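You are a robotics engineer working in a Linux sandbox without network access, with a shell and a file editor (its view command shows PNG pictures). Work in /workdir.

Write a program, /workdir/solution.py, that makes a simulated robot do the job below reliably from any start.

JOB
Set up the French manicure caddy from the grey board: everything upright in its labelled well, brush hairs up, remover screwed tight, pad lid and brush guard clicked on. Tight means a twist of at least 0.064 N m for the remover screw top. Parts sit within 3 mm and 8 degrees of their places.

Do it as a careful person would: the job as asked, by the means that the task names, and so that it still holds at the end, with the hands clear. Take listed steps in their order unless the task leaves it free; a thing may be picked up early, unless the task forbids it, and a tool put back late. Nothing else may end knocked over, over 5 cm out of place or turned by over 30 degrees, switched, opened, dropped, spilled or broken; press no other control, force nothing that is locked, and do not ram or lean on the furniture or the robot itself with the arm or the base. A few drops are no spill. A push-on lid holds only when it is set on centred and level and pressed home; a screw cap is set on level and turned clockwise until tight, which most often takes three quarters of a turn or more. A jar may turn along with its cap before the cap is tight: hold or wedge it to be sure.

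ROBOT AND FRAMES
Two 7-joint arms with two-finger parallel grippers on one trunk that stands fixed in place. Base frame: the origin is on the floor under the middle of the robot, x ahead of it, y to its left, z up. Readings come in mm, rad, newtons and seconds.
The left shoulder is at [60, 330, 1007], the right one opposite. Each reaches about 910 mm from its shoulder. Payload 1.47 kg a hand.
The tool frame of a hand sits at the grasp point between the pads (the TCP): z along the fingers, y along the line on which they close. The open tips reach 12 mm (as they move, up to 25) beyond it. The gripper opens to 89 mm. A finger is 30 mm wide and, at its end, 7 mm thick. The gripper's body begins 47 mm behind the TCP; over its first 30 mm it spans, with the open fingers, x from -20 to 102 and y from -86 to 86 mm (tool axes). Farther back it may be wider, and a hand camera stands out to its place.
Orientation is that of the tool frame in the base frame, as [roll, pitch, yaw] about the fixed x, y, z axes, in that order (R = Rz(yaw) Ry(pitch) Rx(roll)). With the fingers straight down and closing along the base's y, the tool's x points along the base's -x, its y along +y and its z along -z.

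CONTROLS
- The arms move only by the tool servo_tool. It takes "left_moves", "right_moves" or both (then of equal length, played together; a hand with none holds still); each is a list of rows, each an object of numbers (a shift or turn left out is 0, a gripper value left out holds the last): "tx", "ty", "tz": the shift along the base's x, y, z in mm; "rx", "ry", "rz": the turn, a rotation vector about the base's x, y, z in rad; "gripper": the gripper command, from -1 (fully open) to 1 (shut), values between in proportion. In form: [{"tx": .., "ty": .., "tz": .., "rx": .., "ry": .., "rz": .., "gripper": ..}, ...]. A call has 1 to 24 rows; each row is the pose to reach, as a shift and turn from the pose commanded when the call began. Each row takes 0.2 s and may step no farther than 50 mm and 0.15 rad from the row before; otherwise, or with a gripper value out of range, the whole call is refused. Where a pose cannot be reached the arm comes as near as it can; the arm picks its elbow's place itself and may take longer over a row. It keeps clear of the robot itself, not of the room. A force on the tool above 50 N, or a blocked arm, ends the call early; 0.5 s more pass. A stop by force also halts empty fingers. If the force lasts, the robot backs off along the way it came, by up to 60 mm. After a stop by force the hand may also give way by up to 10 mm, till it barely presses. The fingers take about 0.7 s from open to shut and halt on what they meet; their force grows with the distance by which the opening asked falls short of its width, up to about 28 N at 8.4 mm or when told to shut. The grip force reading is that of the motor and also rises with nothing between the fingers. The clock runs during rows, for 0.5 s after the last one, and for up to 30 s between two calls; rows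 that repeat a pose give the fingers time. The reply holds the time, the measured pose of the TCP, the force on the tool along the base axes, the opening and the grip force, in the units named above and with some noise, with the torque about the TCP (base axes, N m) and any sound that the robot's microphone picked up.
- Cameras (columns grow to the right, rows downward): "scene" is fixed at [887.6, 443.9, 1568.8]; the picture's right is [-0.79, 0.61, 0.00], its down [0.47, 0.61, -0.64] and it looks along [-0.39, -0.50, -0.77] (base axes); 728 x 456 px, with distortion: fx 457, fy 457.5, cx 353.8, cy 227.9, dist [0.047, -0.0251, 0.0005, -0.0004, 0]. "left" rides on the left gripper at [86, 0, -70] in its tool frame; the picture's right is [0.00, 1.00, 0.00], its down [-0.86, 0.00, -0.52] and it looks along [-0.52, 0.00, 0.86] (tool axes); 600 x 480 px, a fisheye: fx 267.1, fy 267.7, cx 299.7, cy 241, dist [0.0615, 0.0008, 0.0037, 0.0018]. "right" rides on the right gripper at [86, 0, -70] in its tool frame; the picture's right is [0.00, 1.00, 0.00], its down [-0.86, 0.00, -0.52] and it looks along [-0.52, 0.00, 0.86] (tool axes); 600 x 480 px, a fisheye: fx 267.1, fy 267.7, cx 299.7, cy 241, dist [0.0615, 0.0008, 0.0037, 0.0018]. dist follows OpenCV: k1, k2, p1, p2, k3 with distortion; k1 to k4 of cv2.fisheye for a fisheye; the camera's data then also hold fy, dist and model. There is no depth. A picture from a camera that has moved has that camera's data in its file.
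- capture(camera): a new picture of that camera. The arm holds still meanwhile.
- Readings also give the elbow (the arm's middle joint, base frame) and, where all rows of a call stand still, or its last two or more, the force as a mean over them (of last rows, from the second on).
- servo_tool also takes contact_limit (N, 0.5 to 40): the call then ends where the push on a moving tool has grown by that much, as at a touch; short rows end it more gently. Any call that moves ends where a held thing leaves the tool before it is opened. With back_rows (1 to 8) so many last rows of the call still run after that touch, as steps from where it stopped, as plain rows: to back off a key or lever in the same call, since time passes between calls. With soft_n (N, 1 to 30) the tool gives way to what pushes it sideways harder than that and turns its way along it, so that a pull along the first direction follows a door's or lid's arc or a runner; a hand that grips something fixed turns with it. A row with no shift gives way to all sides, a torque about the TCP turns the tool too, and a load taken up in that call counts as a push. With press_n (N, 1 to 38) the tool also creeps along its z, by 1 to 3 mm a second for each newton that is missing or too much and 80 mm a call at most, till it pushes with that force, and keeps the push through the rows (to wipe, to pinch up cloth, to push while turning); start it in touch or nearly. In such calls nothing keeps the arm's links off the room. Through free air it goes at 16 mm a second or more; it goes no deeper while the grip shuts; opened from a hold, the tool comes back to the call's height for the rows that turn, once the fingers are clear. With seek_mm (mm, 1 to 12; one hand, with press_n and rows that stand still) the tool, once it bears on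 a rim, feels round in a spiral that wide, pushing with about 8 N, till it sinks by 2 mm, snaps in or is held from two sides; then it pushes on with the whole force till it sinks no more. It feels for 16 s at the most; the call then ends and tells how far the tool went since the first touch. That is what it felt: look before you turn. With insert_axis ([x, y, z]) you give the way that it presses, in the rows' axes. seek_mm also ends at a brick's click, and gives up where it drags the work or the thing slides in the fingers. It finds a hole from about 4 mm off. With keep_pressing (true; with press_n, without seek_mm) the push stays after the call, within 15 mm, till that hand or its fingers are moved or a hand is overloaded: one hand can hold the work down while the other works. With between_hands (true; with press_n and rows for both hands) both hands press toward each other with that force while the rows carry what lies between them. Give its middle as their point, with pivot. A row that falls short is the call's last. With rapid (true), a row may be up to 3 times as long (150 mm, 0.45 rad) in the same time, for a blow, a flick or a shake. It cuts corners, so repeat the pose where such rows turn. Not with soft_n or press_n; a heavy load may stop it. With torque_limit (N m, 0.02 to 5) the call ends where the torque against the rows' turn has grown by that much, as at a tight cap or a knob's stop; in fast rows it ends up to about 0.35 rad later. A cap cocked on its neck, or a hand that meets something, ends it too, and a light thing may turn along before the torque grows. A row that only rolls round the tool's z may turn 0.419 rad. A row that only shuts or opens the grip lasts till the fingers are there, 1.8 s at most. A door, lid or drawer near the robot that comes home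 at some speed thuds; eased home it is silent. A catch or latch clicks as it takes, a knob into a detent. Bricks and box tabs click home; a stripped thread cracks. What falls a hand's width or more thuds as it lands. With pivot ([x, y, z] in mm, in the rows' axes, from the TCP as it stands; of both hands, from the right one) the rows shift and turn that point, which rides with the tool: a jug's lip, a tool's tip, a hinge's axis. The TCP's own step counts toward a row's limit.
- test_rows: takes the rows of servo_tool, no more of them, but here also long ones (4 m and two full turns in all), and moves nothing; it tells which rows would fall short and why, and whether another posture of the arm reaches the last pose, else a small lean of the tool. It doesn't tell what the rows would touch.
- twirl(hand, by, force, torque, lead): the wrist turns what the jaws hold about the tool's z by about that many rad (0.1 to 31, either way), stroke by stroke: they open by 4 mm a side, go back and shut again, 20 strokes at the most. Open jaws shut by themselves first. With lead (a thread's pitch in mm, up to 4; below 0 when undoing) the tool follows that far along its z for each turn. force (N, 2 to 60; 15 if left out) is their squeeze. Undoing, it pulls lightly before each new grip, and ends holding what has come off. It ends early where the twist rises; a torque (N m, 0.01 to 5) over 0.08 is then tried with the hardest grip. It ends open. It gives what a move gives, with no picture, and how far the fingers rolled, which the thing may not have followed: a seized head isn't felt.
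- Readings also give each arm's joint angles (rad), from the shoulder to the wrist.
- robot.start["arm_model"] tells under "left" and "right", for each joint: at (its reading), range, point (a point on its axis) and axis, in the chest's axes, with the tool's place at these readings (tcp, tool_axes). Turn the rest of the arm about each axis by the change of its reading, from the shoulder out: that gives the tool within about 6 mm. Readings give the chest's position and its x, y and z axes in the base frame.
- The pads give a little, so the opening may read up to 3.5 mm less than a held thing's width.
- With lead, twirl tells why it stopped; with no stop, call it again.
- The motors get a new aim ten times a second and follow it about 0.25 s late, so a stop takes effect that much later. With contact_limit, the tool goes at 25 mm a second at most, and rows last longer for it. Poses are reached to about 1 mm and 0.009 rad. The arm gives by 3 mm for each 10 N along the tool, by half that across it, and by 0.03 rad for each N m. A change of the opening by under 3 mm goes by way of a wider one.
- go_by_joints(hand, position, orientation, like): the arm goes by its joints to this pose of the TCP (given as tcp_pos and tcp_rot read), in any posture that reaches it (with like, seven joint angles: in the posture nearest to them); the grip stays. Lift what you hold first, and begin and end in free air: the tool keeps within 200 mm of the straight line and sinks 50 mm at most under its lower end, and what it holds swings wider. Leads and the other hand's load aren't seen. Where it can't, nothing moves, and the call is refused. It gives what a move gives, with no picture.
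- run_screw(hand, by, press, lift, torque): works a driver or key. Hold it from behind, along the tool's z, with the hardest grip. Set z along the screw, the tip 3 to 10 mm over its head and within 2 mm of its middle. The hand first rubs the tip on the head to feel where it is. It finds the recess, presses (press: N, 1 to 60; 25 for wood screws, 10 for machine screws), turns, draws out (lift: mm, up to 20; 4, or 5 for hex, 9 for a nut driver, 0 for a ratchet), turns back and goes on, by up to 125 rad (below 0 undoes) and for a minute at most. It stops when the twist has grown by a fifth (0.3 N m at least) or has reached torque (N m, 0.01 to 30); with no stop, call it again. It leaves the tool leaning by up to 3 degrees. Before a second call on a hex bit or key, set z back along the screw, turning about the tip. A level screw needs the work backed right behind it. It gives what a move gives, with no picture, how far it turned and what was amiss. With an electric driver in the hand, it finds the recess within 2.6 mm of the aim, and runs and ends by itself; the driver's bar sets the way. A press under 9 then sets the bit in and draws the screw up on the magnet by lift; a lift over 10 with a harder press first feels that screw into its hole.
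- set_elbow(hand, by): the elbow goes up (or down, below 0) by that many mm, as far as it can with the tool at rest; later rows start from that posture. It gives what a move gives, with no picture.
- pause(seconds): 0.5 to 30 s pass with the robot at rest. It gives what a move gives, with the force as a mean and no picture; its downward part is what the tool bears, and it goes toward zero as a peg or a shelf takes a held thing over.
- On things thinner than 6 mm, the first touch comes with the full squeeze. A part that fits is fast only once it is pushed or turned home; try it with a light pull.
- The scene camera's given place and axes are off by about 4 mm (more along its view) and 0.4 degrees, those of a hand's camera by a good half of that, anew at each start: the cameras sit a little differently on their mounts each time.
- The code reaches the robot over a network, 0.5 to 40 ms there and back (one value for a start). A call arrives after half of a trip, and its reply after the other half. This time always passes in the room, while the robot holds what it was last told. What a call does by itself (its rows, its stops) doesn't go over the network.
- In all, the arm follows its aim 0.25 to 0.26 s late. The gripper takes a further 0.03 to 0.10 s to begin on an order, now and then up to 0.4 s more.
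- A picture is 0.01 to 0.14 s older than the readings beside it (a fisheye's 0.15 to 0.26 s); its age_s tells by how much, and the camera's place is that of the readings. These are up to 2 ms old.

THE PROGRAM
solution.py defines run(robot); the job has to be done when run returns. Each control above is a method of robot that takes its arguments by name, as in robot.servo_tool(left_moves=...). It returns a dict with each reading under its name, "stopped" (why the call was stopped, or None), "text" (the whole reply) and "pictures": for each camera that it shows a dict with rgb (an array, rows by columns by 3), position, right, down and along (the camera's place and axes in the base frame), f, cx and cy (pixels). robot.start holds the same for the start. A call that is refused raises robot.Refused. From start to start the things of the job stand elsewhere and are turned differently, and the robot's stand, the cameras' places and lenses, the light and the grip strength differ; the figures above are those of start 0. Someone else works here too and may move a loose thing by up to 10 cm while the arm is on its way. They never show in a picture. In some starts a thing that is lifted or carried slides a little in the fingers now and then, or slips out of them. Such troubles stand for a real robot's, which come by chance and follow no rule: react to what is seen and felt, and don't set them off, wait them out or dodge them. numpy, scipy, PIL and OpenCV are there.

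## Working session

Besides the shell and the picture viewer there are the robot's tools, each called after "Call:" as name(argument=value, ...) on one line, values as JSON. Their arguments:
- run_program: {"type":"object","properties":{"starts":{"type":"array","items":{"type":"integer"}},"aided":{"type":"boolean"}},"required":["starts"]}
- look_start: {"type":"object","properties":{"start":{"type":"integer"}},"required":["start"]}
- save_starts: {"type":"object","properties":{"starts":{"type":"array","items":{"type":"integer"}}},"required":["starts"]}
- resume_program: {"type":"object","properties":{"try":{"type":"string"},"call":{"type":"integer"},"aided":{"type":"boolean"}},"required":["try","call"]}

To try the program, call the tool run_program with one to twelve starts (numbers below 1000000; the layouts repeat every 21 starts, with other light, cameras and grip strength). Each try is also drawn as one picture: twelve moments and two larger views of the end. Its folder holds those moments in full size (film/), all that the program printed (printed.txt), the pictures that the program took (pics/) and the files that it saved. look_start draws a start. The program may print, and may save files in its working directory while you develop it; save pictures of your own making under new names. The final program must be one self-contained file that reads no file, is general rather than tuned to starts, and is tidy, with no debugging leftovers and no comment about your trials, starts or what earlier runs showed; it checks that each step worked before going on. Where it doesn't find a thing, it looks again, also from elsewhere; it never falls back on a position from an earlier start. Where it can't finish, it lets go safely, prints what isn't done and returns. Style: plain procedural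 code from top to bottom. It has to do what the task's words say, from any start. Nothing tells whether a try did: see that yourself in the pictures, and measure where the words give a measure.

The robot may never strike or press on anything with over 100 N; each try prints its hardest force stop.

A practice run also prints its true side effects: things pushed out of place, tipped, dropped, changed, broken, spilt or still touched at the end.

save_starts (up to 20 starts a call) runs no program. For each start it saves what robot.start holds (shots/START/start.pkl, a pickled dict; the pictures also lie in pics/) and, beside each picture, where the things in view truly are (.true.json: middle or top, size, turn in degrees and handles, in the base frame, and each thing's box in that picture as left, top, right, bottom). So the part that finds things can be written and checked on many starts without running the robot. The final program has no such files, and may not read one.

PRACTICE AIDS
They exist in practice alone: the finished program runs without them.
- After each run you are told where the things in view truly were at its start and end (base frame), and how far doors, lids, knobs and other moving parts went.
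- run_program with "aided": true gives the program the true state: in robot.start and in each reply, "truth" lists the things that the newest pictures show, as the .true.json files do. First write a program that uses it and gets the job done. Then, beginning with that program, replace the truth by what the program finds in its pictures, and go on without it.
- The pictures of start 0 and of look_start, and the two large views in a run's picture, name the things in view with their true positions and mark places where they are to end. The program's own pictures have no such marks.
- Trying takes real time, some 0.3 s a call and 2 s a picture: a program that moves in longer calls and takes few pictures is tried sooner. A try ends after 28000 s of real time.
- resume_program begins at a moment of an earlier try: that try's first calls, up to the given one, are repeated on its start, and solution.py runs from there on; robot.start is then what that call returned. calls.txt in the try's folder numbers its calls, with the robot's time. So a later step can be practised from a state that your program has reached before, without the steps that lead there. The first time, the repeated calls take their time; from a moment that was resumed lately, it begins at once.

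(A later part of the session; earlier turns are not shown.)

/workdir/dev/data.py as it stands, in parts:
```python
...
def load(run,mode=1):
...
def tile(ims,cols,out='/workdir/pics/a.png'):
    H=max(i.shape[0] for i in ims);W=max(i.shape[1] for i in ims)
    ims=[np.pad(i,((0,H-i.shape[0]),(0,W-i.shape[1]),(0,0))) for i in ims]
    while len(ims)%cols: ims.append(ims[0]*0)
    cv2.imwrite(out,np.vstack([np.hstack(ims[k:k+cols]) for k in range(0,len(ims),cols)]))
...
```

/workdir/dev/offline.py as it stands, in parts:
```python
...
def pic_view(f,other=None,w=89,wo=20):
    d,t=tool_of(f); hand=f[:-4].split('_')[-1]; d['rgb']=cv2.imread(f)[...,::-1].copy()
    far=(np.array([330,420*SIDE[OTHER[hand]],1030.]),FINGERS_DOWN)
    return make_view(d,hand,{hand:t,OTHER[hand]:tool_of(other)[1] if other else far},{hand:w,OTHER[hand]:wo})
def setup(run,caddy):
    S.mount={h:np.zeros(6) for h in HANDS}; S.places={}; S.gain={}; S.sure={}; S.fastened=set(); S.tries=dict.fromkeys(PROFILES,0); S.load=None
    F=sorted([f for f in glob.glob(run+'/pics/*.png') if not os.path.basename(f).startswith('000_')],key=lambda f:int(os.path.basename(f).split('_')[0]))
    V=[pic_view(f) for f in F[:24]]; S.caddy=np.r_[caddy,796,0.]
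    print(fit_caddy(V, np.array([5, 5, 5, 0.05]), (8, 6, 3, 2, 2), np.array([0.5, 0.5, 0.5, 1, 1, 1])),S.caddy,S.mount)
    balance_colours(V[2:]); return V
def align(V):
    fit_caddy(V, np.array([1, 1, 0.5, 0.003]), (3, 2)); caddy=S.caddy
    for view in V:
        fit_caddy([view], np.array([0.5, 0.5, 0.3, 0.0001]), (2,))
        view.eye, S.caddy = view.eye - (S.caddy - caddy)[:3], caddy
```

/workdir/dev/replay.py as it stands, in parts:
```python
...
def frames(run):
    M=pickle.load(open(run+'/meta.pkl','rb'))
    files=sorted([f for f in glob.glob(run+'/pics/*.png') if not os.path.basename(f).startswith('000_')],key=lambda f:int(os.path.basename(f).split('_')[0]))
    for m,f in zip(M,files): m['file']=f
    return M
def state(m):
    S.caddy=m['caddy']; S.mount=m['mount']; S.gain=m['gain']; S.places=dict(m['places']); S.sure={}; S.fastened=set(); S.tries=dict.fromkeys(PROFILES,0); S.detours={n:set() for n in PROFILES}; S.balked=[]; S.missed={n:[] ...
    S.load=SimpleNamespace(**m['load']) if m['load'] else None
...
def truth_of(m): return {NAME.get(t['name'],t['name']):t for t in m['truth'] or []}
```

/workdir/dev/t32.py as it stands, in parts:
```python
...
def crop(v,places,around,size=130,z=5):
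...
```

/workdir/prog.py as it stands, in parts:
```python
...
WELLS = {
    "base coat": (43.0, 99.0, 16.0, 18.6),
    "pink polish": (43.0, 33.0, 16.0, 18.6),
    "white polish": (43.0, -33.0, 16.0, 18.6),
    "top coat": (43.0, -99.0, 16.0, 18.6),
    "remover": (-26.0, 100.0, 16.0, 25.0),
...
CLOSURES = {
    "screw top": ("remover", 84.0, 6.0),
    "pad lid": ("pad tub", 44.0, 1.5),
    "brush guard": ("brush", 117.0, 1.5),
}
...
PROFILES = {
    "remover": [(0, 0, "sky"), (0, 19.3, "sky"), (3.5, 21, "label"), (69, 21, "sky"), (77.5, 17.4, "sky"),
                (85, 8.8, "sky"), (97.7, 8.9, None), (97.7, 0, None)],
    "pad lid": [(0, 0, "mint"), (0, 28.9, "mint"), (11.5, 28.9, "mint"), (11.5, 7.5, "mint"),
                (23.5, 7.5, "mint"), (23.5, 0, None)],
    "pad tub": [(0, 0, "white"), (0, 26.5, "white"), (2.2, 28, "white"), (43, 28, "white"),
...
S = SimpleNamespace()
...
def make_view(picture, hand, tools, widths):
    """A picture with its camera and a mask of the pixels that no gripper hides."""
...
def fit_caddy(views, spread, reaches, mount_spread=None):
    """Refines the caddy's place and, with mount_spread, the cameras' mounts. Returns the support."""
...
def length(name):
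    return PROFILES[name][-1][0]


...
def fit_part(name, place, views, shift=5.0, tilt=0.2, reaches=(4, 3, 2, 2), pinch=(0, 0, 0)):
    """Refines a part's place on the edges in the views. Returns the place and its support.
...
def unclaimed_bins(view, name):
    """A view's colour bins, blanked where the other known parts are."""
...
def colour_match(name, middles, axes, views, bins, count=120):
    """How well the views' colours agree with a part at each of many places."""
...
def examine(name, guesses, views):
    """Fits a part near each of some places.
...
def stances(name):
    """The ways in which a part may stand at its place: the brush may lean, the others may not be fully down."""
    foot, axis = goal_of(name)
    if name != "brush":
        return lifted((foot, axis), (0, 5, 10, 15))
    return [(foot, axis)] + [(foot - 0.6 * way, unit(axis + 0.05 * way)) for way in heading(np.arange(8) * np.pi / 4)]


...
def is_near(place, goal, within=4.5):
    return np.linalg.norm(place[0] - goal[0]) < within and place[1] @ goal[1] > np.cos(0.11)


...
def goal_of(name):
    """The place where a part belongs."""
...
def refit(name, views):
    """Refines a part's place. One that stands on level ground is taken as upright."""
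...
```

```bash
cd /workdir; cat src/60_move.py
```

```text
# ---------------------------------------------------------------- moving
# A tool's pose is (x, y, z, roll, lean x, lean y): the fingers point down, are rolled about
# the vertical, and then lean toward (lean x, lean y) by the length of that vector.

def rotation_of(poses):
    swing = poses[..., [5, 4, 3]] * [1, -1, 0]
    return turn(swing) @ turn(poses[..., 3:4] * UP) @ FINGERS_DOWN


def pose_of(positions, rotations, near):
    """Poses from positions and rotations, their rolls as close as can be to near."""
    fingers = rotations[..., 2]
    lean = unit(fingers[..., :2]) * np.arccos(np.clip(-fingers[..., 2:], -1, 1))
    poses = np.concatenate([positions, 0 * lean[..., :1], lean], -1)
    roll = np.swapaxes(rotation_of(poses), -1, -2) @ rotations
    poses[..., 3] = near + wrap(np.arctan2(roll[..., 0, 1], roll[..., 0, 0]) - near)
    return poses


def raised(pose, height):
    return pose + np.array([0, 0, height, 0, 0, 0])


def rolled(pose, angle):
    return pose + np.array([0, 0, 0, angle, 0, 0])


def wrist_of(hand, positions, rotations):
    """Where the wrist is, seen from the shoulder."""
    return positions - 247 * rotations[..., 2] - SHOULDER[hand]


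def bearing(vectors):
    return np.arctan2(vectors[..., 1], vectors[..., 0])


def arm_poses(hand, positions, rotations):
    """Poses whose rolls keep the wrist's last joint nearest to its middle."""
    return pose_of(positions, rotations, bearing(wrist_of(hand, positions, rotations)))


def effort(hand, poses):
    """How awkward poses are for an arm; infinite where they are out of its reach."""
    rotations = rotation_of(poses)
    fingers, wrist = rotations[..., 2], wrist_of(hand, poses[:, :3], rotations)
    along = (wrist * fingers).sum(1)
    span = np.hypot(np.linalg.norm(wrist - along[:, None] * fingers, axis=1) - 76, along)
    roll, outward = np.abs(poses[:, 3] - bearing(wrist)), unit(wrist[:, :2])
    ahead = (poses[:, 4:] * outward).sum(1)
    aside = np.linalg.norm(poses[:, 4:] - ahead[:, None] * outward, axis=1)
    excess = np.maximum([(span - 600) / 35, (170 - wrist[:, 0]) / 25, (roll - 2.3) / 0.4, -1.5 * ahead, 0.5 * aside], 0)
    return np.where((span < 645) & (wrist[:, 0] > 120) & (roll < 3), (excess ** 2).sum(0) + 0.05 * roll ** 2, np.inf)


def call(control, **arguments):
    """Uses one of the robot's controls and keeps its readings."""
    try:
        reply = getattr(S.robot, control)(**arguments)
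    except S.robot.Refused as refusal:
        raise Trouble(f"{control} was refused: {refusal}") from refusal
    S.reply.update(reply)
    return reply


def tool(hand):
    return np.array(S.reply[hand + "_tcp_pos"]), Rotation.from_euler("xyz", S.reply[hand + "_tcp_rot"]).as_matrix()


def measured(hand):
    return pose_of(*tool(hand), S.aim[hand][3])


def opening(hand):
    return S.reply[hand + "_grip_width"]


def line(start, end, step, angle=0.13):
    """Poses that lead from start to end in steps of at most step and angle."""
    change = end - start
    count = max(np.linalg.norm(change[:3]) / step, (abs(change[3]) + np.linalg.norm(change[4:])) / angle, 1)
    return np.linspace(start, end, int(np.ceil(count)) + 1)[1:]


def rows_for(hand, poses):
    """Poses as servo rows: shifts and turns from the pose that is commanded now."""
    aim = S.aim[hand]
    turns = Rotation.from_matrix(rotation_of(poses) @ rotation_of(aim).T).as_rotvec()
    return [dict(zip(("tx", "ty", "tz", "rx", "ry", "rz"), row.tolist()))
            for row in np.hstack([poses[:, :3] - aim[:3], turns])]


def play(hand, poses, width=None, **options):
    """Moves through poses. Returns whether a limit in the options ended that early."""
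    for first in range(0, len(poses), 22):
        part, start = poses[first:first + 22], S.aim[hand]
        rows = rows_for(hand, part)
        if width is not None:
            rows[0]["gripper"] = float(np.clip(1 - 2 * width / FULLY_OPEN, -1, 1))
        reply = call("servo_tool", **{hand + "_moves": rows}, **options)
        stop, short = reply["stopped"] or "", "out of reach" in reply["text"]
        S.snapped |= "snap" in reply["text"] or "click" in reply["text"]
        if "row's line" in stop:
            way = unit(part[-1, :3] - start[:3])
            S.aim[hand] = np.r_[start[:3] + way * (way @ (tool(hand)[0] - start[:3])), part[-1, 3:]]
        elif stop or short or "press_n" in options:
            passed = part[np.argmin(np.linalg.norm(rotation_of(part) - tool(hand)[1], axis=(1, 2)))]
            S.aim[hand] = pose_of(*tool(hand), passed[3])
        else:
            S.aim[hand] = part[-1]
        if short or "left the tool" in stop or (stop and not options):
            raise Trouble(f"the {hand} arm was stopped: {stop or 'out of reach'}")
        if stop:
            return True
    return False


def move(hand, pose, step=20.0, angle=0.13, **options):
    return play(hand, line(S.aim[hand], pose, step, angle), **options)


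def set_opening(hand, width):
    play(hand, S.aim[hand][None], width)


def creep(hand, pose):
    """Goes slowly to a pose, making up for how far the tool is now off its aim."""
    S.aim[hand] = S.aim[hand] + 0.7 * (measured(hand) - S.aim[hand])
    return move(hand, pose, 4.0, contact_limit=5)


def capture(hand):
    picture = call("capture", camera=hand)["pictures"][hand]
    return make_view(picture, hand, {side: tool(side) for side in HANDS}, {side: opening(side) for side in HANDS})


def look(hand):
    """A view taken once the arm has come to rest."""
    play(hand, S.aim[hand][None])
    return capture(hand)


# ---------------------------------------------------------------- keeping clear

@cache
def gripper_points(*widths):
    """Points on the gripper at these openings, in the tool frame."""
    boxes = [box for width in widths for box in gripper_boxes(width)[:6]] + gripper_boxes(max(widths))[6:]
    return np.float32(np.vstack([box_points(box, 5 if box[5] > -15 else 9 if box[4] > -130 else 14) for box in boxes]))


def part_points(name, place, count):
    foot, axis = place
    points = surface_points(name, count)[0] * ([1.1, 1.1, 1] if name in STAGES[0] else 1)
    return foot + points @ np.stack([*across(axis), axis])


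def map_cells(points):
    cells = np.int32((points[..., :2] - MAP_LOW) / MAP_STEP)
    last = np.int32((MAP_HIGH - MAP_LOW) / MAP_STEP) - 1
    return np.clip(cells[..., 0], 0, last[0]), np.clip(cells[..., 1], 0, last[1])


def map_points():
    return grid(*[np.arange(low + MAP_STEP / 2, high, MAP_STEP) for low, high in zip(MAP_LOW, MAP_HIGH)], [0])[:, :, 0]


def height_map(leave_out=()):
    """The height of what stands on the table, grown sideways by each of the MARGINS.

    A part that got lost is assumed in its well. Beyond the work area, where other things are kept,
    a wall is assumed; with the smallest margin it gives way around the parts that are left out.
    """
    points = map_points()
    x, y, _ = np.moveaxis(to_caddy(points), 2, 0)
    heights = np.where((np.abs(x - BOARD_MIDDLE[0]) < BOARD_HALF[0]) & (np.abs(y) < BOARD_HALF[1]), BOARD_Z, TABLE_Z)
    heights[(np.abs(x) < CADDY_HALF[0]) & (np.abs(y) < CADDY_HALF[1])] = 0
    for at_x, at_y, half_x, half_y, top in FIXTURES:
        heights[(np.abs(x - at_x) < half_x) & (np.abs(y - at_y) < half_y)] = top
    heights = np.float32(heights + S.caddy[2] + 1)
    places = {name: goal_of(name) for name in WELLS if S.tries[name]} | S.places
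    for name in set(places) - set(leave_out):
        skin = part_points(name, places[name], 5000)
        np.maximum.at(heights, map_cells(skin), skin[:, 2] + 4)
    beyond = np.maximum(x - 80, np.abs(y) - WORK_HIGH[1])
    wall = np.float32(np.select([x > 240, beyond > 25, beyond > 0], [150, 45, 15], 0) + S.caddy[2] + TABLE_Z)
    layers = [np.maximum(heights, wall) for _ in MARGINS]
    for name in set(leave_out) & set(S.places):
        around = np.linalg.norm((points - middle_of(name))[..., :2], axis=-1) < 70
        layers[0][around] = heights[around]
    discs = [cv2.getStructuringElement(cv2.MORPH_ELLIPSE, (int(2 * m / MAP_STEP) + 1,) * 2) for m in MARGINS]
    return np.stack([cv2.dilate(layer, disc) for layer, disc in zip(layers, discs)], -1)


def depth_in(heights, poses, points):
    """How far the tool would have to rise from each pose for its points to clear each map."""
    world = np.float32(poses[:, None, :3]) + points @ np.float32(np.swapaxes(rotation_of(poses), 1, 2))
    return (heights[map_cells(world)] - world[..., 2:]).max(1)


def travel(hand, pose, width=None):
    """Goes to a pose, rising over what is in the way; ends above it if it is too near to things."""
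    points, step, floor = gripper_points(round(opening(hand)), round(width or opening(hand))), 44.0, 90
    leave_out = ()
    if S.load and S.load.hand == hand:
        points, step, floor = np.vstack([points, part_points(S.load.name, S.load.hold, 600)]), 24.0, TABLE_Z
        leave_out = (S.load.name,)
    heights = np.maximum(height_map(leave_out)[..., -1:], S.caddy[2] + floor - 20)
    way = np.vstack([S.aim[hand], line(S.aim[hand], pose, step)])
    fine = np.linspace(way[0], way[-1], 4 * len(way) - 3)
    needed = ndimage.maximum_filter1d(fine[:, 2] + depth_in(heights, fine, points)[:, 0] + 20, 9)[::4]
    needed = np.minimum(np.maximum.accumulate(needed), np.maximum.accumulate(needed[::-1])[::-1])
    way[:, 2] = np.maximum(way[:, 2], needed)
    lift = [way[0]] * (2 if way[0, 2] > S.aim[hand][2] + 1 else 0)
    stations = [S.aim[hand]] + lift + list(way[1:])
    play(hand, np.vstack([line(start, end, step + 1, 0.135) for start, end in zip(stations, stations[1:])]), width)


def joints(hand):
    return np.array(S.reply[hand + "_joint angles"])


def arm_at(hand, angles):
    """At these joint angles: the joints' points and then the TCP, the joints' axes, the tool's rotation."""
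    model = S.model[hand]
    rotation, shift, points, axes = np.eye(3), S.chest, [], []
    for axis, point, step in zip(model["axis"], model["point"], turn(model["axis"] * (angles - model["at"])[:, None])):
        points.append(rotation @ point + shift)
        axes.append(rotation @ axis)
        shift, rotation = shift + rotation @ (point - step @ point), rotation @ step
    return np.array(points + [rotation @ model["tcp"] + shift]), np.array(axes), rotation @ model["tool_axes"].T


def link_points(points, axes):
    """Points along the middle of an arm's links, from the shoulder to behind the gripper."""
    shoulder, upper_arm, elbow, wrist = points[[1, 2, 3, 5]]
    forearm = wrist + axes[4] * ((elbow - wrist) @ axes[4])
    flange = points[6] + axes[6] * ((wrist - points[6]) @ axes[6])
    return np.vstack([np.linspace(shoulder, upper_arm, 5), elbow, np.linspace(forearm, wrist, 7), flange])


def foresee(hand, poses):
    """The joint angles and link points along poses, the joints turning as little as they can.

    The lists end early at a pose that is out of reach.
    """
    angles, track, links = joints(hand), [], []
    low, high = S.model[hand]["range"].T
    for position, rotation in zip(poses[:, :3], rotation_of(poses)):
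        for _ in range(3):
            points, axes, now = arm_at(hand, angles)
            miss = np.r_[(position - points[-1]) / 1000, np.cross(now.T, rotation.T).sum(0) / 2]
            slopes = np.vstack([np.cross(axes, points[-1] - points[:-1]).T / 1000, axes.T])
            angles = angles + slopes.T @ np.linalg.solve(slopes @ slopes.T + 1e-4 * np.eye(6), miss)
        if np.linalg.norm(miss) > 0.003 or np.minimum(angles - low, high - angles).min() < 0.05:
            break
        track.append(angles)
        links.append(link_points(points, axes))
    return track, links


def table_top(heights):
    """The top of a height map, for finding distances."""
    points = map_points()
    points[..., 2] = heights[..., -1]
    return cKDTree(points[::5, ::5].reshape(-1, 3))


def strain(hand, stations, top):
    """How hard it is for an arm to go through stations from where it is.

    It is infinite if the arm cannot, or if it comes too near to the table's top or the robot itself.
    """
    poses = np.vstack([line(start, end, 40) for start, end in zip([S.aim[hand]] + stations, stations)])
    track, links = foresee(hand, poses)
    if len(track) < len(poses):
        return np.inf
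    low, high = S.model[hand]["range"].T
    spare = np.minimum(track - low, high - track).min()
    swing = np.abs(np.diff([joints(hand)] + track, axis=0)).max()
    points, axes, _ = arm_at(OTHER[hand], joints(OTHER[hand]))
    body = cKDTree(np.vstack([MAST, link_points(points, axes), np.linspace(points[6], points[7], 4)]))
    links = np.vstack(links)
    gap = min(top.query(links, distance_upper_bound=130)[0].min() - 85, body.query(links)[0].min() - 150)
    if gap < 0 or swing > 0.8:
        return np.inf
    return np.square(np.maximum([(0.4 - spare) / 0.2, (swing - 0.3) / 0.15, (30 - gap) / 20], 0)).sum()


def reachable(hand, stations):
    """Whether the robot's own test lets an arm go through stations from where it is."""
    path = np.vstack([line(start, end, 400, 0.9) for start, end in zip([S.aim[hand]] + stations, stations)])
    try:
        return "every row is in reach" in call("test_rows", **{hand + "_moves": rows_for(hand, path[:24])})["text"]
    except Trouble:
        return False


def home_pose(hand):
    return np.array([330, 420 * SIDE[hand], 1030, 0.3 * SIDE[hand], 0, 0])


def park(hand):
    """Takes an arm to its side, and back into the posture that it first had there."""
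    home, risen = home_pose(hand), raised(S.aim[hand], max(1030 - S.aim[hand][2], 0))
    if np.linalg.norm(S.aim[hand] - home) < 5:
        return
    with reported():
        if S.caddy is None:
            move(hand, home, 45)
        elif np.isfinite(strain(hand, [raised(S.aim[hand], 30), home], table_top(height_map()))):
            travel(hand, home)
        else:
            move(hand, risen)
    posture = S.posture.setdefault(hand, joints(hand))
    if np.abs(joints(hand) - posture).max() > 0.3 or np.linalg.norm(S.aim[hand] - home) > 5:
        with reported():
            call("go_by_joints", hand=hand, position=home[:3].tolist(), like=posture.tolist(),
                 orientation=Rotation.from_matrix(rotation_of(home)).as_euler("xyz").tolist())
            S.aim[hand] = pose_of(*tool(hand), home[3])
```

```bash
cd /workdir; cat src/70_plan.py; cat dev/t19.py
```

```text
# ---------------------------------------------------------------- planning grips
# A hold is a part's place in the frame of the tool that grips it.

def goal_of(name):
    """The place where a part belongs."""
    if name in WELLS:
        x, y, depth, _ = WELLS[name]
        return from_caddy([x, y, -depth]), UP
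    host, height, _ = CLOSURES[name]
    foot, axis = S.places[host]
    return foot + height * axis, axis


def overlap(name):
    """How deep a part goes into its well, or over what it closes."""
    return WELLS[name][2] if name in WELLS else length(CLOSURES[name][0]) - CLOSURES[name][1]


def hold_for(grip, pitch, overshoot):
    """The hold with the fingers pitched against the axis, their tips overshooting the grip."""
    height, girth = grip
    axis = np.array([np.sin(pitch), 0, -np.cos(pitch)])
    return (finger_reach(girth) - overshoot) * UP - height * axis, axis


def holding(pose, hold, place):
    """The pose nearest to a pose at which a part in this hold is at a place."""
    rotation = rotation_of(pose)
    for _ in range(2):
        rotation = turn(np.cross(rotation @ hold[1], place[1])) @ rotation
    return pose_of(place[0] - rotation @ hold[0], rotation, pose[3])


def grip_poses(way, place, heights, hands, lift):
    """For each hand, the best poses that hold a part at a place in one way, with their costs.

    The part may be spun about its axis at will. The open fingers must be able to come
    straight down, and the arm must also reach lift higher.
    """
    name, hold, width = way.name, way.hold, way.width
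    first, second = across(place[1])
    sides = heading(np.arange(36) * np.pi / 18)[:, :2] @ np.stack([first, second])
    frames = np.stack([np.cross(sides, place[1]), sides, np.tile(place[1], (36, 1))], -1)
    forward = unit(np.cross([0, 1, 0], hold[1]))
    rotations = frames @ np.stack([forward, np.cross(hold[1], forward), hold[1]])
    rotations = rotations[rotations[:, 2, 2] < 0.02]
    if not len(rotations):
        return {}
    positions = place[0] - rotations @ hold[0]
    poses = {hand: arm_poses(hand, positions, rotations) for hand in hands}
    costs = {hand: np.maximum(effort(hand, poses[hand]), effort(hand, raised(poses[hand], lift))) for hand in hands}
    kept = np.isfinite(np.min(list(costs.values()), axis=0))
    if not kept.any():
        return {}
    tried, points = poses[hands[0]][kept], gripper_points(width, way.girth)
    clear = (depth_in(heights, tried, points) < 0).sum(1)
    skin = part_points(name, hold, 600)
    sweep = np.swapaxes(rotations[kept], 1, 2)[:, None, :, 2] * np.arange(0, 60, 4)[:, None]
    passing = skin[None, None] - sweep[:, :, None]
    for box in np.reshape(gripper_boxes(width - 3), (-1, 3, 2)):
        if box[2, 1] > passing[..., 2].min():
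            clear[((passing > box[:, 0]) & (passing < box[:, 1])).all(-1).any((1, 2))] = 0
    crowding = np.full(len(kept), np.inf)
    crowding[kept] = np.array([np.inf, 3, 1.2, 0.3, 0])[clear] + 3 * rotations[kept, 2, 1] ** 2
    totals = {hand: costs[hand] + crowding for hand in hands}
    return {hand: [(total[k], poses[hand][k]) for k in np.argsort(total)[::2] if np.isfinite(total[k])]
            for hand, total in totals.items()}


def aside_of(hand, pose):
    """A second pose from which to look at what is under the fingers."""
    return min((rolled(pose, angle) for angle in (1.1, -1.1)), key=lambda other: effort(hand, other[None])[0])


def route_of(plan):
    """The stations through which a plan takes its arm."""
    over_pick, over_put = (raised(pose, max(S.caddy[2] + 120 - pose[2], 55)) for pose in (plan.pick, plan.put))
    return [aside_of(plan.hand, over_pick), over_pick, plan.pick, over_pick, over_put, plan.put, over_put]


def balked(pick):
    """What it costs that grips like this one were stopped by something before."""
    closing = rotation_of(pick)[:, 1]
    return 4 * sum(np.linalg.norm(pick[:3] - other[:3]) < 15 and abs(closing @ rotation_of(other)[:, 1]) > 0.85
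                   for other in S.balked)


def plans_with(way, goals, pick_heights, put_heights):
    """Plans that take a part to one of the goals, holding it in one way; the cheapest first."""
    picks = grip_poses(way, S.places[way.name], pick_heights, HANDS, 70)
    for hand in picks:
        picks[hand] = sorted(((cost + balked(pick), pick) for cost, pick in picks[hand]), key=lambda item: item[0])
    hands, plans = [hand for hand in picks if picks[hand]], []
    for goal in goals if hands else ():
        for hand, puts in grip_poses(way, goal, put_heights, hands, 50).items():
            plans += [SimpleNamespace(**vars(way), hand=hand, pick=pick, put=put, goal=goal,
                                      cost=way.basic + pick_cost + put_cost)
                      for (pick_cost, pick), (put_cost, put) in product(picks[hand][:2], puts)]
    return sorted(plans, key=lambda plan: plan.cost)


def ways_to_hold(name, purpose):
    """The ways in which a part may be held for a purpose, the most natural first."""
    grips, pitches = GRIPS[name][:1], [0, 12, 24, 36, 48, 60, 70, 80, 90]
    if purpose == "home":
        pitches = [0] if name in ("screw top", "pad lid") else pitches
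    elif S.places[name][1][2] < 0.9:
        grips = GRIPS[name]
        pitches += [105, 120, 135, 150, 160, 170, -80, -90, -105] if purpose == "lie" else []
    ways = [SimpleNamespace(name=name, purpose=purpose, hold=hold_for(grip, np.radians(pitch), overshoot),
                            girth=grip[1], width=grip[1] + gap, sink=3.5 * (overshoot < 1),
                            basic=DETOURS[purpose][0] + rank + abs(pitch) / 40 + shallow + narrow)
            for (rank, grip), pitch in product(enumerate(grips), pitches)
            for overshoot, shallow in ((10, 0), (5, 0.5), (2.5, 2), (0.5, 4))
            for gap, narrow in ((18, 0), (10, 0.7))]
    return sorted(ways, key=lambda way: way.basic)


def cheapest_plan(name, purpose, goals, limit):
    """The cheapest plan below a limit that takes a part to one of the goals, or None."""
    at_pick = height_map((name,))
    at_goal = at_pick - DETOURS[purpose][1]
    if purpose == "home" and name in CLOSURES:
        at_goal = height_map((name, CLOSURES[name][0]))
        at_pick = at_goal if is_seated(name) else at_pick
    best, strains, top = None, {}, table_top(at_pick)
    for way in ways_to_hold(name, purpose):
        if way.basic > limit:
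            break
        for plan in plans_with(way, goals, at_pick, at_goal)[:40]:
            if plan.cost > limit:
                break
            key = (plan.hand, *np.round(np.r_[plan.pick[3:], plan.put[3:], plan.put[:2] / 500], 1))
            if key not in strains:
                strains[key] = strain(plan.hand, route_of(plan), top)
            plan.cost += strains[key]
            if plan.cost < limit and reachable(plan.hand, route_of(plan)):
                best, limit = plan, plan.cost - 0.15
    return best


def free_spots(name, axis, count):
    """Roomy places on the board where a part can rest along an axis, and be gripped again from above."""
    heights, grip = height_map((name,)), GRIPS[name][0]
    way = SimpleNamespace(name=name, hold=hold_for(grip, np.arccos(axis[2]), 2.5), girth=grip[1], width=grip[1] + 18)
    room = ndimage.distance_transform_edt(np.abs(heights[..., 0] - S.caddy[2] - BOARD_Z - 1) < 1) * MAP_STEP
    spots = from_caddy(grid(np.arange(-150, 60, 10), np.arange(-300, 301, 10), [BOARD_Z]).reshape(-1, 3))
    feet = spots - axis * length(name) / 2
    feet -= UP * air_under(name, feet, np.tile(axis, (len(feet), 1)))[:, None]
    spine = feet[:, None] + np.linspace(0, length(name), 9)[:, None] * axis
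    spare = room[map_cells(spine)].min(1) - corners(name)[:, 1].max()
    above = np.tile(FINGERS_DOWN, (len(spots), 1, 1))
    costs = sum(np.minimum(effort(hand, arm_poses(hand, spots + 130 * UP, above)), 4) for hand in HANDS)
    costs += np.linalg.norm(spots - middle_of(name), axis=1) / 400 - np.minimum(spare, 30) / 10
    costs[spare <= 4] = np.inf
    chosen = []
    while len(chosen) < count and np.isfinite(costs.min()):
        place = feet[costs.argmin()], axis
        handy = any(grip_poses(way, place, heights, HANDS, 70).values())
        chosen += [place] * handy
        costs[np.linalg.norm(feet - place[0], axis=1) < (60 if handy else 30)] = np.inf
    return chosen


def best_plan(name, limit):
    """The cheapest plan below a limit that takes a part home, or else to where it is easier to take from."""
    best = cheapest_plan(name, "home", [goal_of(name)], limit)
    detours = {} if name == "brush" else {"stand": [(UP, 4)]}
    if S.places[name][1][2] < 0.9:
        detours["lie"] = [(axis, 2) for axis in heading(np.array([-1.2, -0.4, 0.4, 1.2]))]
    for purpose, choices in detours.items():
        limit = best.cost if best else limit
        if limit > DETOURS[purpose][0] + 2 and purpose not in S.detours[name]:
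            goals = [goal for axis, count in choices for goal in free_spots(name, axis, count)]
            best = cheapest_plan(name, purpose, goals, limit) or best
    return best
from replay import *
import time
# search on the side views of logged runs: RUN [first last]
for run in sys.argv[1:]:
    M=frames(run); G=[m for m in M if m['gain']][0]; first=[m for m in M if 'pick_up' in m['where']][0]
    ms=[m for m in M if 'side_views' in m['where'] and m['n']<first['n']]
    ms=[m for m in ms if 'first_survey' in m['where']] if sum('first_survey' in m['where'] for m in ms)>=11 else ms[:13]
    state(G); S.places={}; V=[view_of(m) for m in ms]; T={}
    for m in ms: T.update(truth_of(m))
    t=time.time(); search(list(PROFILES),V,WORK_LOW,WORK_HIGH); o=[]
    for n in PROFILES:
        if n not in S.places: o.append('%s MISSING %.2f'%(n,S.sure[n])); continue
        p=S.places[n]; e=np.linalg.norm(p[0]+p[1]*length(n)/2-T[n]['centre']) if n in T else -1
        o.append(('%.2f'%(S.sure[n]))+(' BAD(%.1f)'%(e) if e>2.2 or e<0 else ''))
    print(run[-2:],len(V),'%.0fs'%(time.time()-t),'; '.join(o),flush=True)
```

```bash
cd /workdir; cat > dev/t42.py <<'E'
from offline import *
def show(name,V,tag):
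    pl,m=examine(name,stances(name),V); bins=[unclaimed_bins(v,name) for v in V]
    g=goal_of(name)
    print(tag,name,'merit %.2f'%m,'off',pl[0]-g[0],pl[1],'support %.2f'%fit_part(name,g,V,np.array([4,4,6]),.12)[1],
      [('%.2f'%fit_part(name,g,[v],np.array([1,1,1]),.02,(2,2))[1],'%.2f'%colour_match(name,(g[0]+g[1]*length(name)/2)[None],g[1][None],[v],[b])[0]) for v,b in zip(V,bins)])
    return [crop(v,name,pl,400) for v in V]
run='/workdir/runs/024_start115'; setup(run,[497,100]); P=run+'/pics/'; print(S.gain)
S.places={n:goal_of(n) for n in WELLS if n not in('brush',)}
V=[pic_view(P+'392_left.png',P+'393_right.png',74,20),pic_view(P+'393_right.png',P+'392_left.png',20,74)]; align(V)
ims=show('pad tub',V,'115')
run='/workdir/runs/024_start113'; setup(run,[497,100]); P=run+'/pics/'; print(S.gain)
S.places={n:goal_of(n) for n in WELLS if n not in('brush','remover')}
V=[pic_view(P+'526_right.png',P+'527_left.png',74,20),pic_view(P+'527_left.png',P+'526_right.png',20,74)]; align(V)
ims+=show('pad tub',V,'113')
S.places['brush']=goal_of('brush'); S.places['brush guard']=goal_of('brush guard')
V=[pic_view(P+f+'.png') for f in ('789_left','792_left','796_right','800_right')]
ims+=show('white polish',V,'113')
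ims+=show('pad tub',V,'113')
tile(ims,4,'/tmp/a.png')
E
OMP_NUM_THREADS=1 python3 dev/t42.py
```

```text
0.8741020207663269 [496.77 100.55 796.51   0.  ] {'left': array([ 0.64, -0.49,  0.32, -0.55,  0.28, -1.99]), 'right': array([ 2.02,  0.56, -1.64, -1.58, -2.17,  0.5 ])}
{'left': array([1.06, 1.03, 1.01], dtype=float32), 'right': array([0.99, 0.94, 0.93], dtype=float32)}
115 pad tub merit 0.47 off [-0.21  0.41 -0.52] [-0.01 -0.    1.  ] support 0.60 [('0.49', '-0.04'), ('0.55', '-0.61')]
0.7909362745674937 [497.07  99.87 796.33  -0.  ] {'left': array([-1.3 , -0.34,  0.13, -0.03, -3.01,  1.43]), 'right': array([ 1.12, -0.39, -1.6 ,  0.84, -0.57,  2.88])}
{'left': array([0.95, 1.01, 1.  ], dtype=float32), 'right': array([0.52, 0.51, 0.49], dtype=float32)}
113 pad tub merit 0.47 off [ 0.58  0.05 -0.42] [-0.   -0.01  1.  ] support 0.67 [('0.66', '-0.98'), ('0.55', '0.13')]
113 white polish merit 0.53 off [ 1.09  0.55 -0.92] [-0.01 -0.02  1.  ] support 0.53 [('0.77', '0.92'), ('0.39', '-0.06'), ('0.49', '-0.26'), ('0.12', '-0.59')]
113 pad tub merit 0.41 off [ 0.13  0.24 -0.63] [ 0.01 -0.01  1.  ] support 0.56 [('0.70', '0.15'), ('0.48', '-0.10'), ('0.20', '-1.08'), ('0.54', '-0.54')]
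```

View /tmp/a.png

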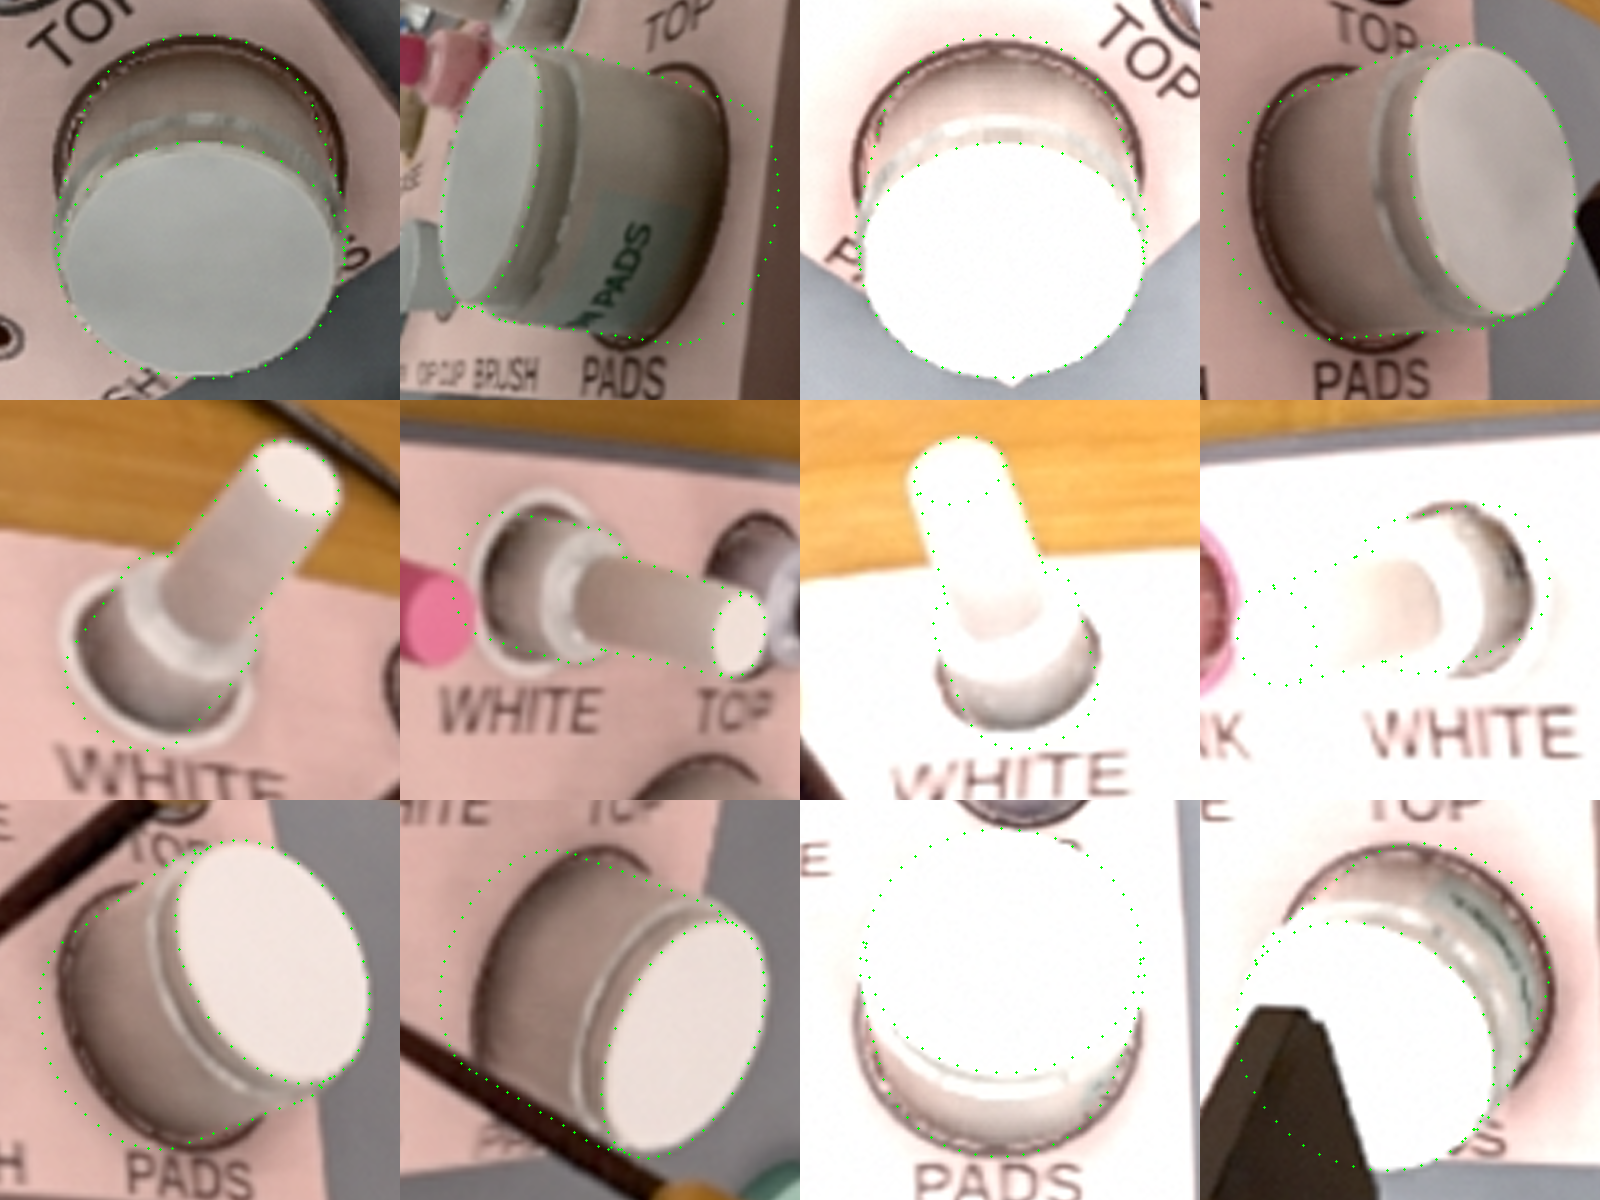

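```bash
cd /workdir; cat dev/replay.py dev/wrap.py; ls runs/*/meta.pkl | tr '\n' ' '; grep -l "seen_home\|examine" dev/t*.py | tr '\n' ' '
```

```text
from data import *
def frames(run):
    M=pickle.load(open(run+'/meta.pkl','rb'))
    files=sorted([f for f in glob.glob(run+'/pics/*.png') if not os.path.basename(f).startswith('000_')],key=lambda f:int(os.path.basename(f).split('_')[0]))
    for m,f in zip(M,files): m['file']=f
    return M
def state(m):
    S.caddy=m['caddy']; S.mount=m['mount']; S.gain=m['gain']; S.places=dict(m['places']); S.sure={}; S.fastened=set(); S.tries=dict.fromkeys(PROFILES,0); S.detours={n:set() for n in PROFILES}; S.balked=[]; S.missed={n:[] for n in PROFILES}
    S.load=SimpleNamespace(**m['load']) if m['load'] else None
def view_of(m):
    p=dict(m['pic']); p['rgb']=cv2.imread(m['file'])[...,::-1].copy()
    return make_view(p,m['hand'],m['tools'],m['widths'])
def truth_of(m): return {NAME.get(t['name'],t['name']):t for t in m['truth'] or []}
"""Development wrapper: runs prog with logging."""
import sys,time,pickle,os,traceback,inspect,shutil,importlib.util
os.environ['OMP_NUM_THREADS']='1'; os.environ['OPENBLAS_NUM_THREADS']='1'
import numpy as np, cv2
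cv2.setNumThreads(1)
np.set_printoptions(suppress=True,precision=2,linewidth=200)
def run(robot,patch=None):
    shutil.copy('/workdir/prog.py','prog_used.py')
    spec=importlib.util.spec_from_file_location('prog','prog_used.py'); P=importlib.util.module_from_spec(spec); spec.loader.exec_module(P)
    S=P.S; log=open('log.txt','w',buffering=1); meta=[]; N=[0]; t0=time.time()
    TR={}; NAME={'new white polish':'white polish','new pink polish':'pink polish','new top coat':'top coat','new base coat':'base coat','new remover':'remover','remover screw top':'screw top','pad tub lid':'pad lid','filbert brush':'brush'}
    def stack(): return '>'.join(f.name for f in traceback.extract_stack() if f.filename.endswith('prog_used.py') and f.name not in('run','work','call','play'))
    call0=P.call
    def call(control,**k):
        N[0]+=1
        r=call0(control,**k); R=S.reply
        if control=='capture':
            meta.append(dict(n=N[0],hand=k['camera'],where=stack(),tools={h:P.tool(h) for h in P.HANDS},widths={h:P.opening(h) for h in P.HANDS},
              caddy=S.caddy,mount=dict(S.mount),gain=dict(S.gain),places=dict(S.places),load=S.load and dict(vars(S.load)),truth=r.get('truth'),pic={a:b for a,b in r['pictures'][k['camera']].items() if a!='rgb'}))
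            pickle.dump(meta,open('meta.pkl','wb'))
            for t in r.get('truth') or []: TR[NAME.get(t['name'],t['name'])]=(N[0],np.round(t['centre']),round(t.get('tilt',0)))
            print('#%d capture %s %s'%(N[0],k['camera'],stack()),file=log)
        elif control=='test_rows':
            if 'every row' not in r['text']: print('#%d test %s'%(N[0],r['text'][:260].replace('\n',' ')),file=log)
        else:
            h='left' if 'left_moves' in k or k.get('hand')=='left' else 'right'; rows=k.get(h+'_moves',[])
            extra=[l for l in r['text'].split('\n') if not l.startswith(('left_','right_','chest','time_s','left joints','right joints'))]
            print('#%d t%.0f %s %s n%d p%s F%s Mz%.2f w%.1f %s %s'%(N[0],R['time_s'],h[0],stack(),len(rows),R[h+'_tcp_pos'],R[h+'_force'],R[h+'_moment'][2],R[h+'_grip_width'],{a:b for a,b in k.items() if 'moves' not in a} or '',' | '.join(extra).replace('the force on the tool changed by as much as was asked; the commanded pose now lies on the row\'s line, as far along as the tool got','TOUCH')[:300]),'q',np.round(R[h+'_joint angles'],2),file=log)
        return r
    P.call=call
    def say(*a):
        print(*a,file=log)
    P.print=say
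    def traced(name,fmt):
        f=getattr(P,name)
        def g(*a,**k):
            r=f(*a,**k)
            try: say('   ',name,fmt(r,*a))
            except Exception as e: say('   ',name,'?',e)
            return r
        setattr(P,name,g)
    traced('next_plan',lambda r: r and '%s %s %s cost %.1f pitch %.0f w%d pick %s put %s cpu %.0f'%(r.name,r.hand,r.purpose,r.cost,np.degrees(np.arctan2(r.hold[1][0],-r.hold[1][2])),r.width,r.pick,r.put,time.process_time()))
    traced('seen_home',lambda r,n,v:'%s %s'%(n,r))
    traced('search',lambda r,names,*a: '; '.join('%s %.2f'%(n,S.sure[n])+(' %s %s'%(P.middle_of(n).round(),S.places[n][1]) if n in S.places and len(names)<4 else '')+(' TRUE #%d %s tilt %d'%TR[n] if n in TR and len(names)<4 else '') for n in names))
    traced('measure_hold',lambda r,hands: '%s %s %s caddy %s'%(hands,*S.load.hold,S.caddy))
    traced('in_hand',lambda r,*a:'%s %s'%r)
    traced('lower',lambda r,hand,goal,d:'off %s'%(P.carried(hand)[0]-goal[0]))
    traced('examine',lambda r,n,pl,v:'%s %.2f moved %s tilt %.1f'%(n,r[1],(r[0][0]-pl[0][0]).round(1),np.degrees(np.arccos(min(1,r[0][1]@pl[0][1])))))
    traced('looks_reversed',lambda r,n,*a:'%s %s'%(n,r))
    traced('watch',lambda r,h,*a:'%s %s'%(r,S.aim[h]))
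    if patch: patch(P)
    try: P.run(robot)
    except Exception: traceback.print_exc(file=log); print(traceback.format_exc()[-600:])
    import resource; say('real %.0f cpu %.0f robot %.0f mem %d'%(time.time()-t0,time.process_time(),S.reply['time_s'],resource.getrusage(0).ru_maxrss/1000))
    print(''.join(open('log.txt').readlines()[-2:]))
runs/012_start23/meta.pkl runs/012_start26/meta.pkl runs/013_start42/meta.pkl runs/013_start43/meta.pkl runs/013_start45/meta.pkl runs/013_start46/meta.pkl runs/013_start48/meta.pkl runs/013_start49/meta.pkl runs/013_start50/meta.pkl runs/013_start51/meta.pkl runs/015_start52/meta.pkl runs/015_start53/meta.pkl runs/015_start54/meta.pkl runs/015_start55/meta.pkl runs/015_start56/meta.pkl runs/015_start57/meta.pkl runs/015_start58/meta.pkl runs/015_start59/meta.pkl runs/016_start60/meta.pkl runs/016_start61/meta.pkl runs/016_start62/meta.pkl runs/016_start64/meta.pkl runs/016_start69/meta.pkl runs/016_start70/meta.pkl runs/016_start71/meta.pkl runs/016_start72/meta.pkl runs/017_start63/meta.pkl runs/017_start65/meta.pkl runs/017_start66/meta.pkl runs/017_start67/meta.pkl runs/017_start68/meta.pkl runs/017_start73/meta.pkl runs/018_start74/meta.pkl runs/018_start75/meta.pkl runs/018_start76/meta.pkl runs/018_start77/meta.pkl runs/018_start78/meta.pkl runs/018_start79/meta.pkl runs/018_start80/meta.pkl runs/018_start81/meta.pkl dev/t22.py dev/t27.py dev/t32.py dev/t34.py dev/t35.py dev/t36.py dev/t37.py dev/t42.py 
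```

```bash
cd /workdir; cat > dev/bench.py <<'E'
"""Merits of home checks on logged runs. usage: bench.py out.pkl mode runs... ; mode: 0 as taken, 1 right camera overexposed, 2 both, 3 dim"""
from replay import *
def exposed(m,mode):
    p=dict(m['pic']); rgb=cv2.imread(m['file'])[...,::-1].astype(np.float32); h=m['hand']
    gains={k:np.array(g) for k,g in m['gain'].items()}
    for k in gains:
        if mode==2 or (mode==1 and k=='right'):
            f=gains[k].mean()/0.51; gains[k]=gains[k]/f
            if k==h: rgb=np.minimum(rgb*f,255)-np.abs(np.random.default_rng(0).normal(size=rgb.shape))*0.8
    p['rgb']=np.uint8(np.clip(rgb+.5,0,255)); S.gain={k:np.float32(g) for k,g in gains.items()}
    return make_view(p,h,m['tools'],m['widths'])
def align(V):
    fit_caddy(V, np.array([1, 1, 0.5, 0.003]), (3, 2)); caddy=S.caddy
    for view in V:
        fit_caddy([view], np.array([0.5, 0.5, 0.3, 0.0001]), (2,))
        view.eye, S.caddy = view.eye - (S.caddy - caddy)[:3], caddy
def groups(M,key):
    out=[]
    for i,m in enumerate(M):
        if key in m['where']:
            if out and M[i-1] is out[-1][-1] and (key!='pick_up' or len(out[-1])<2): out[-1].append(m)
            else: out.append([m])
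    return out
def really_home(n,T):
    if n not in T or (n in CLOSURES and CLOSURES[n][0] not in S.places): return None
    g=goal_of(n); d=np.linalg.norm(g[0]+g[1]*length(n)/2-T[n]['centre'])
    return True if d<(6 if 'brush' in n else 3.5) else False if d>50 else None
def parts_of(n,place,V):
    bins=[unclaimed_bins(v,n) for v in V]
    return colour_match(n,(place[0]+place[1]*length(n)/2)[None],place[1][None],V,bins)[0]
if __name__=='__main__':
    out=[]; mode=int(sys.argv[2])
    for run in sys.argv[3:]:
        M=frames(run); T={}
        for m in M: T.update(truth_of(m)); m['T']=dict(T)
        G=[('check',g) for g in groups(M,'check_result')]+[('inspect',g[-4:]) for g in groups(M,'inspect_caddy')[-1:]]
        for kind,g in G:
            state(g[0]); V=[exposed(m,mode) for m in g]; T=g[-1]['T']
            if kind=='check': align(V)
            i=[k for k,m in enumerate(M) if m is g[0]][0]; last=[m['load']['name'] for m in M[:i] if m['load']][-1]
            closed=[CLOSURES[c][0] for c in CLOSURES if really_home(c,T)]
            for n in PROFILES:
                home=really_home(n,T)
                if home is None or n in closed: continue
                if kind=='check' and (home and n!=last or not home and np.linalg.norm(goal_of(n)[0]-S.places.get(last,(0,))[0])>80): continue
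                keep=dict(S.places); S.places[n]=goal_of(n)
                if n=='brush guard' and home and kind=='check': refit('brush',V)
                pl,merit=examine(n,stances(n),V); near=is_near(pl,goal_of(n),3.5)
                out.append((run[-2:],g[0]['n'],kind,n,home,merit,parts_of(n,pl,V),near,len(V))); S.places=keep
        pickle.dump(out,open(sys.argv[1],'wb'))
E
cat > dev/rep.py <<'E'
import pickle,sys,numpy as np
R=[r for f in sys.argv[1:] for r in pickle.load(open(f,'rb'))]
for n in sorted({r[3] for r in R}):
    s='%-13s'%n
    for kind in('check','inspect'):
        P=sorted([r for r in R if r[3]==n and r[4] and r[2]==kind],key=lambda r:r[5]*r[7])
        if P: s+=' | %s n%d low %s med %.2f (c %.2f)'%(kind[0],len(P),' '.join('%.2f%s'%(r[5],'' if r[7] else '!') for r in P[:3]),P[len(P)//2][5],np.median([r[6] for r in P]))
    N=sorted([r for r in R if r[3]==n and not r[4]],key=lambda r:-r[5])
    if N: s+=' | NEG n%d high %s'%(len(N),' '.join('%.2f%s'%(r[5],'' if r[7] else '!') for r in N[:3]))
    print(s)
E
(time OMP_NUM_THREADS=1 python3 dev/bench.py /tmp/b0a.pkl 0 runs/016_* runs/017_start6[35] ) 2>&1 | tail -5 & (OMP_NUM_THREADS=1 python3 dev/bench.py /tmp/b0b.pkl 0 runs/018_* runs/017_start6[67]) 2>&1 | tail -5; wait; python3 dev/rep.py /tmp/b0a.pkl /tmp/b0b.pkl
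```

```text
real	1m36.341s
user	1m33.849s
sys	0m1.288s
base coat     | c n20 low 0.78 0.84 0.84 med 0.90 (c 0.73) | i n20 low 0.83 0.87 0.87 med 0.92 (c 0.72) | NEG n5 high -0.07 -0.16 -0.16!
brush         | c n20 low 0.72 0.73 0.76 med 0.86 (c 0.23) | i n3 low 0.83 0.90 0.97 med 0.90 (c 0.51) | NEG n56 high 0.50 0.20 0.17
brush guard   | c n17 low 0.80 0.86 0.88 med 0.91 (c 0.52) | i n17 low 0.75 0.84 0.84 med 0.89 (c 0.45) | NEG n3 high 0.04 -0.02 -0.05
dip cup       | c n18 low 0.80 0.82 0.85 med 0.98 (c 1.69) | i n18 low 0.80 0.81 0.82 med 0.93 (c 1.79) | NEG n44 high 0.25! 0.18! 0.16!
pad lid       | c n20 low 0.79 0.80 0.81 med 0.88 (c 0.24) | i n20 low 0.70 0.78 0.79 med 0.85 (c 0.16) | NEG n19 high 0.15 0.14 0.14
pad tub       | c n19 low 0.51 0.63 0.65 med 0.72 (c 0.17) | NEG n20 high -0.09 -0.10 -0.11
pink polish   | c n20 low 0.84 0.85 0.86 med 0.91 (c 0.74) | i n20 low 0.90 0.90 0.90 med 0.96 (c 0.83) | NEG n17 high 0.16 -0.05! -0.07
remover       | c n20 low 0.52 0.52 0.59 med 0.82 (c 0.32) | NEG n21 high 0.12 0.11! 0.09
screw top     | c n20 low 0.71 0.76 0.77 med 0.86 (c 0.28) | i n20 low 0.67 0.78 0.79 med 0.87 (c 0.18)
top coat      | c n20 low 0.70 0.80 0.81 med 0.90 (c 0.60) | i n20 low 0.76 0.80 0.82 med 0.89 (c 0.48) | NEG n15 high -0.04! -0.07! -0.10
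white polish  | c n20 low 0.75 0.87 0.88 med 0.95 (c 0.79) | i n20 low 0.79 0.86 0.86 med 0.92 (c 0.65) | NEG n23 high 0.05 0.04 -0.00
```

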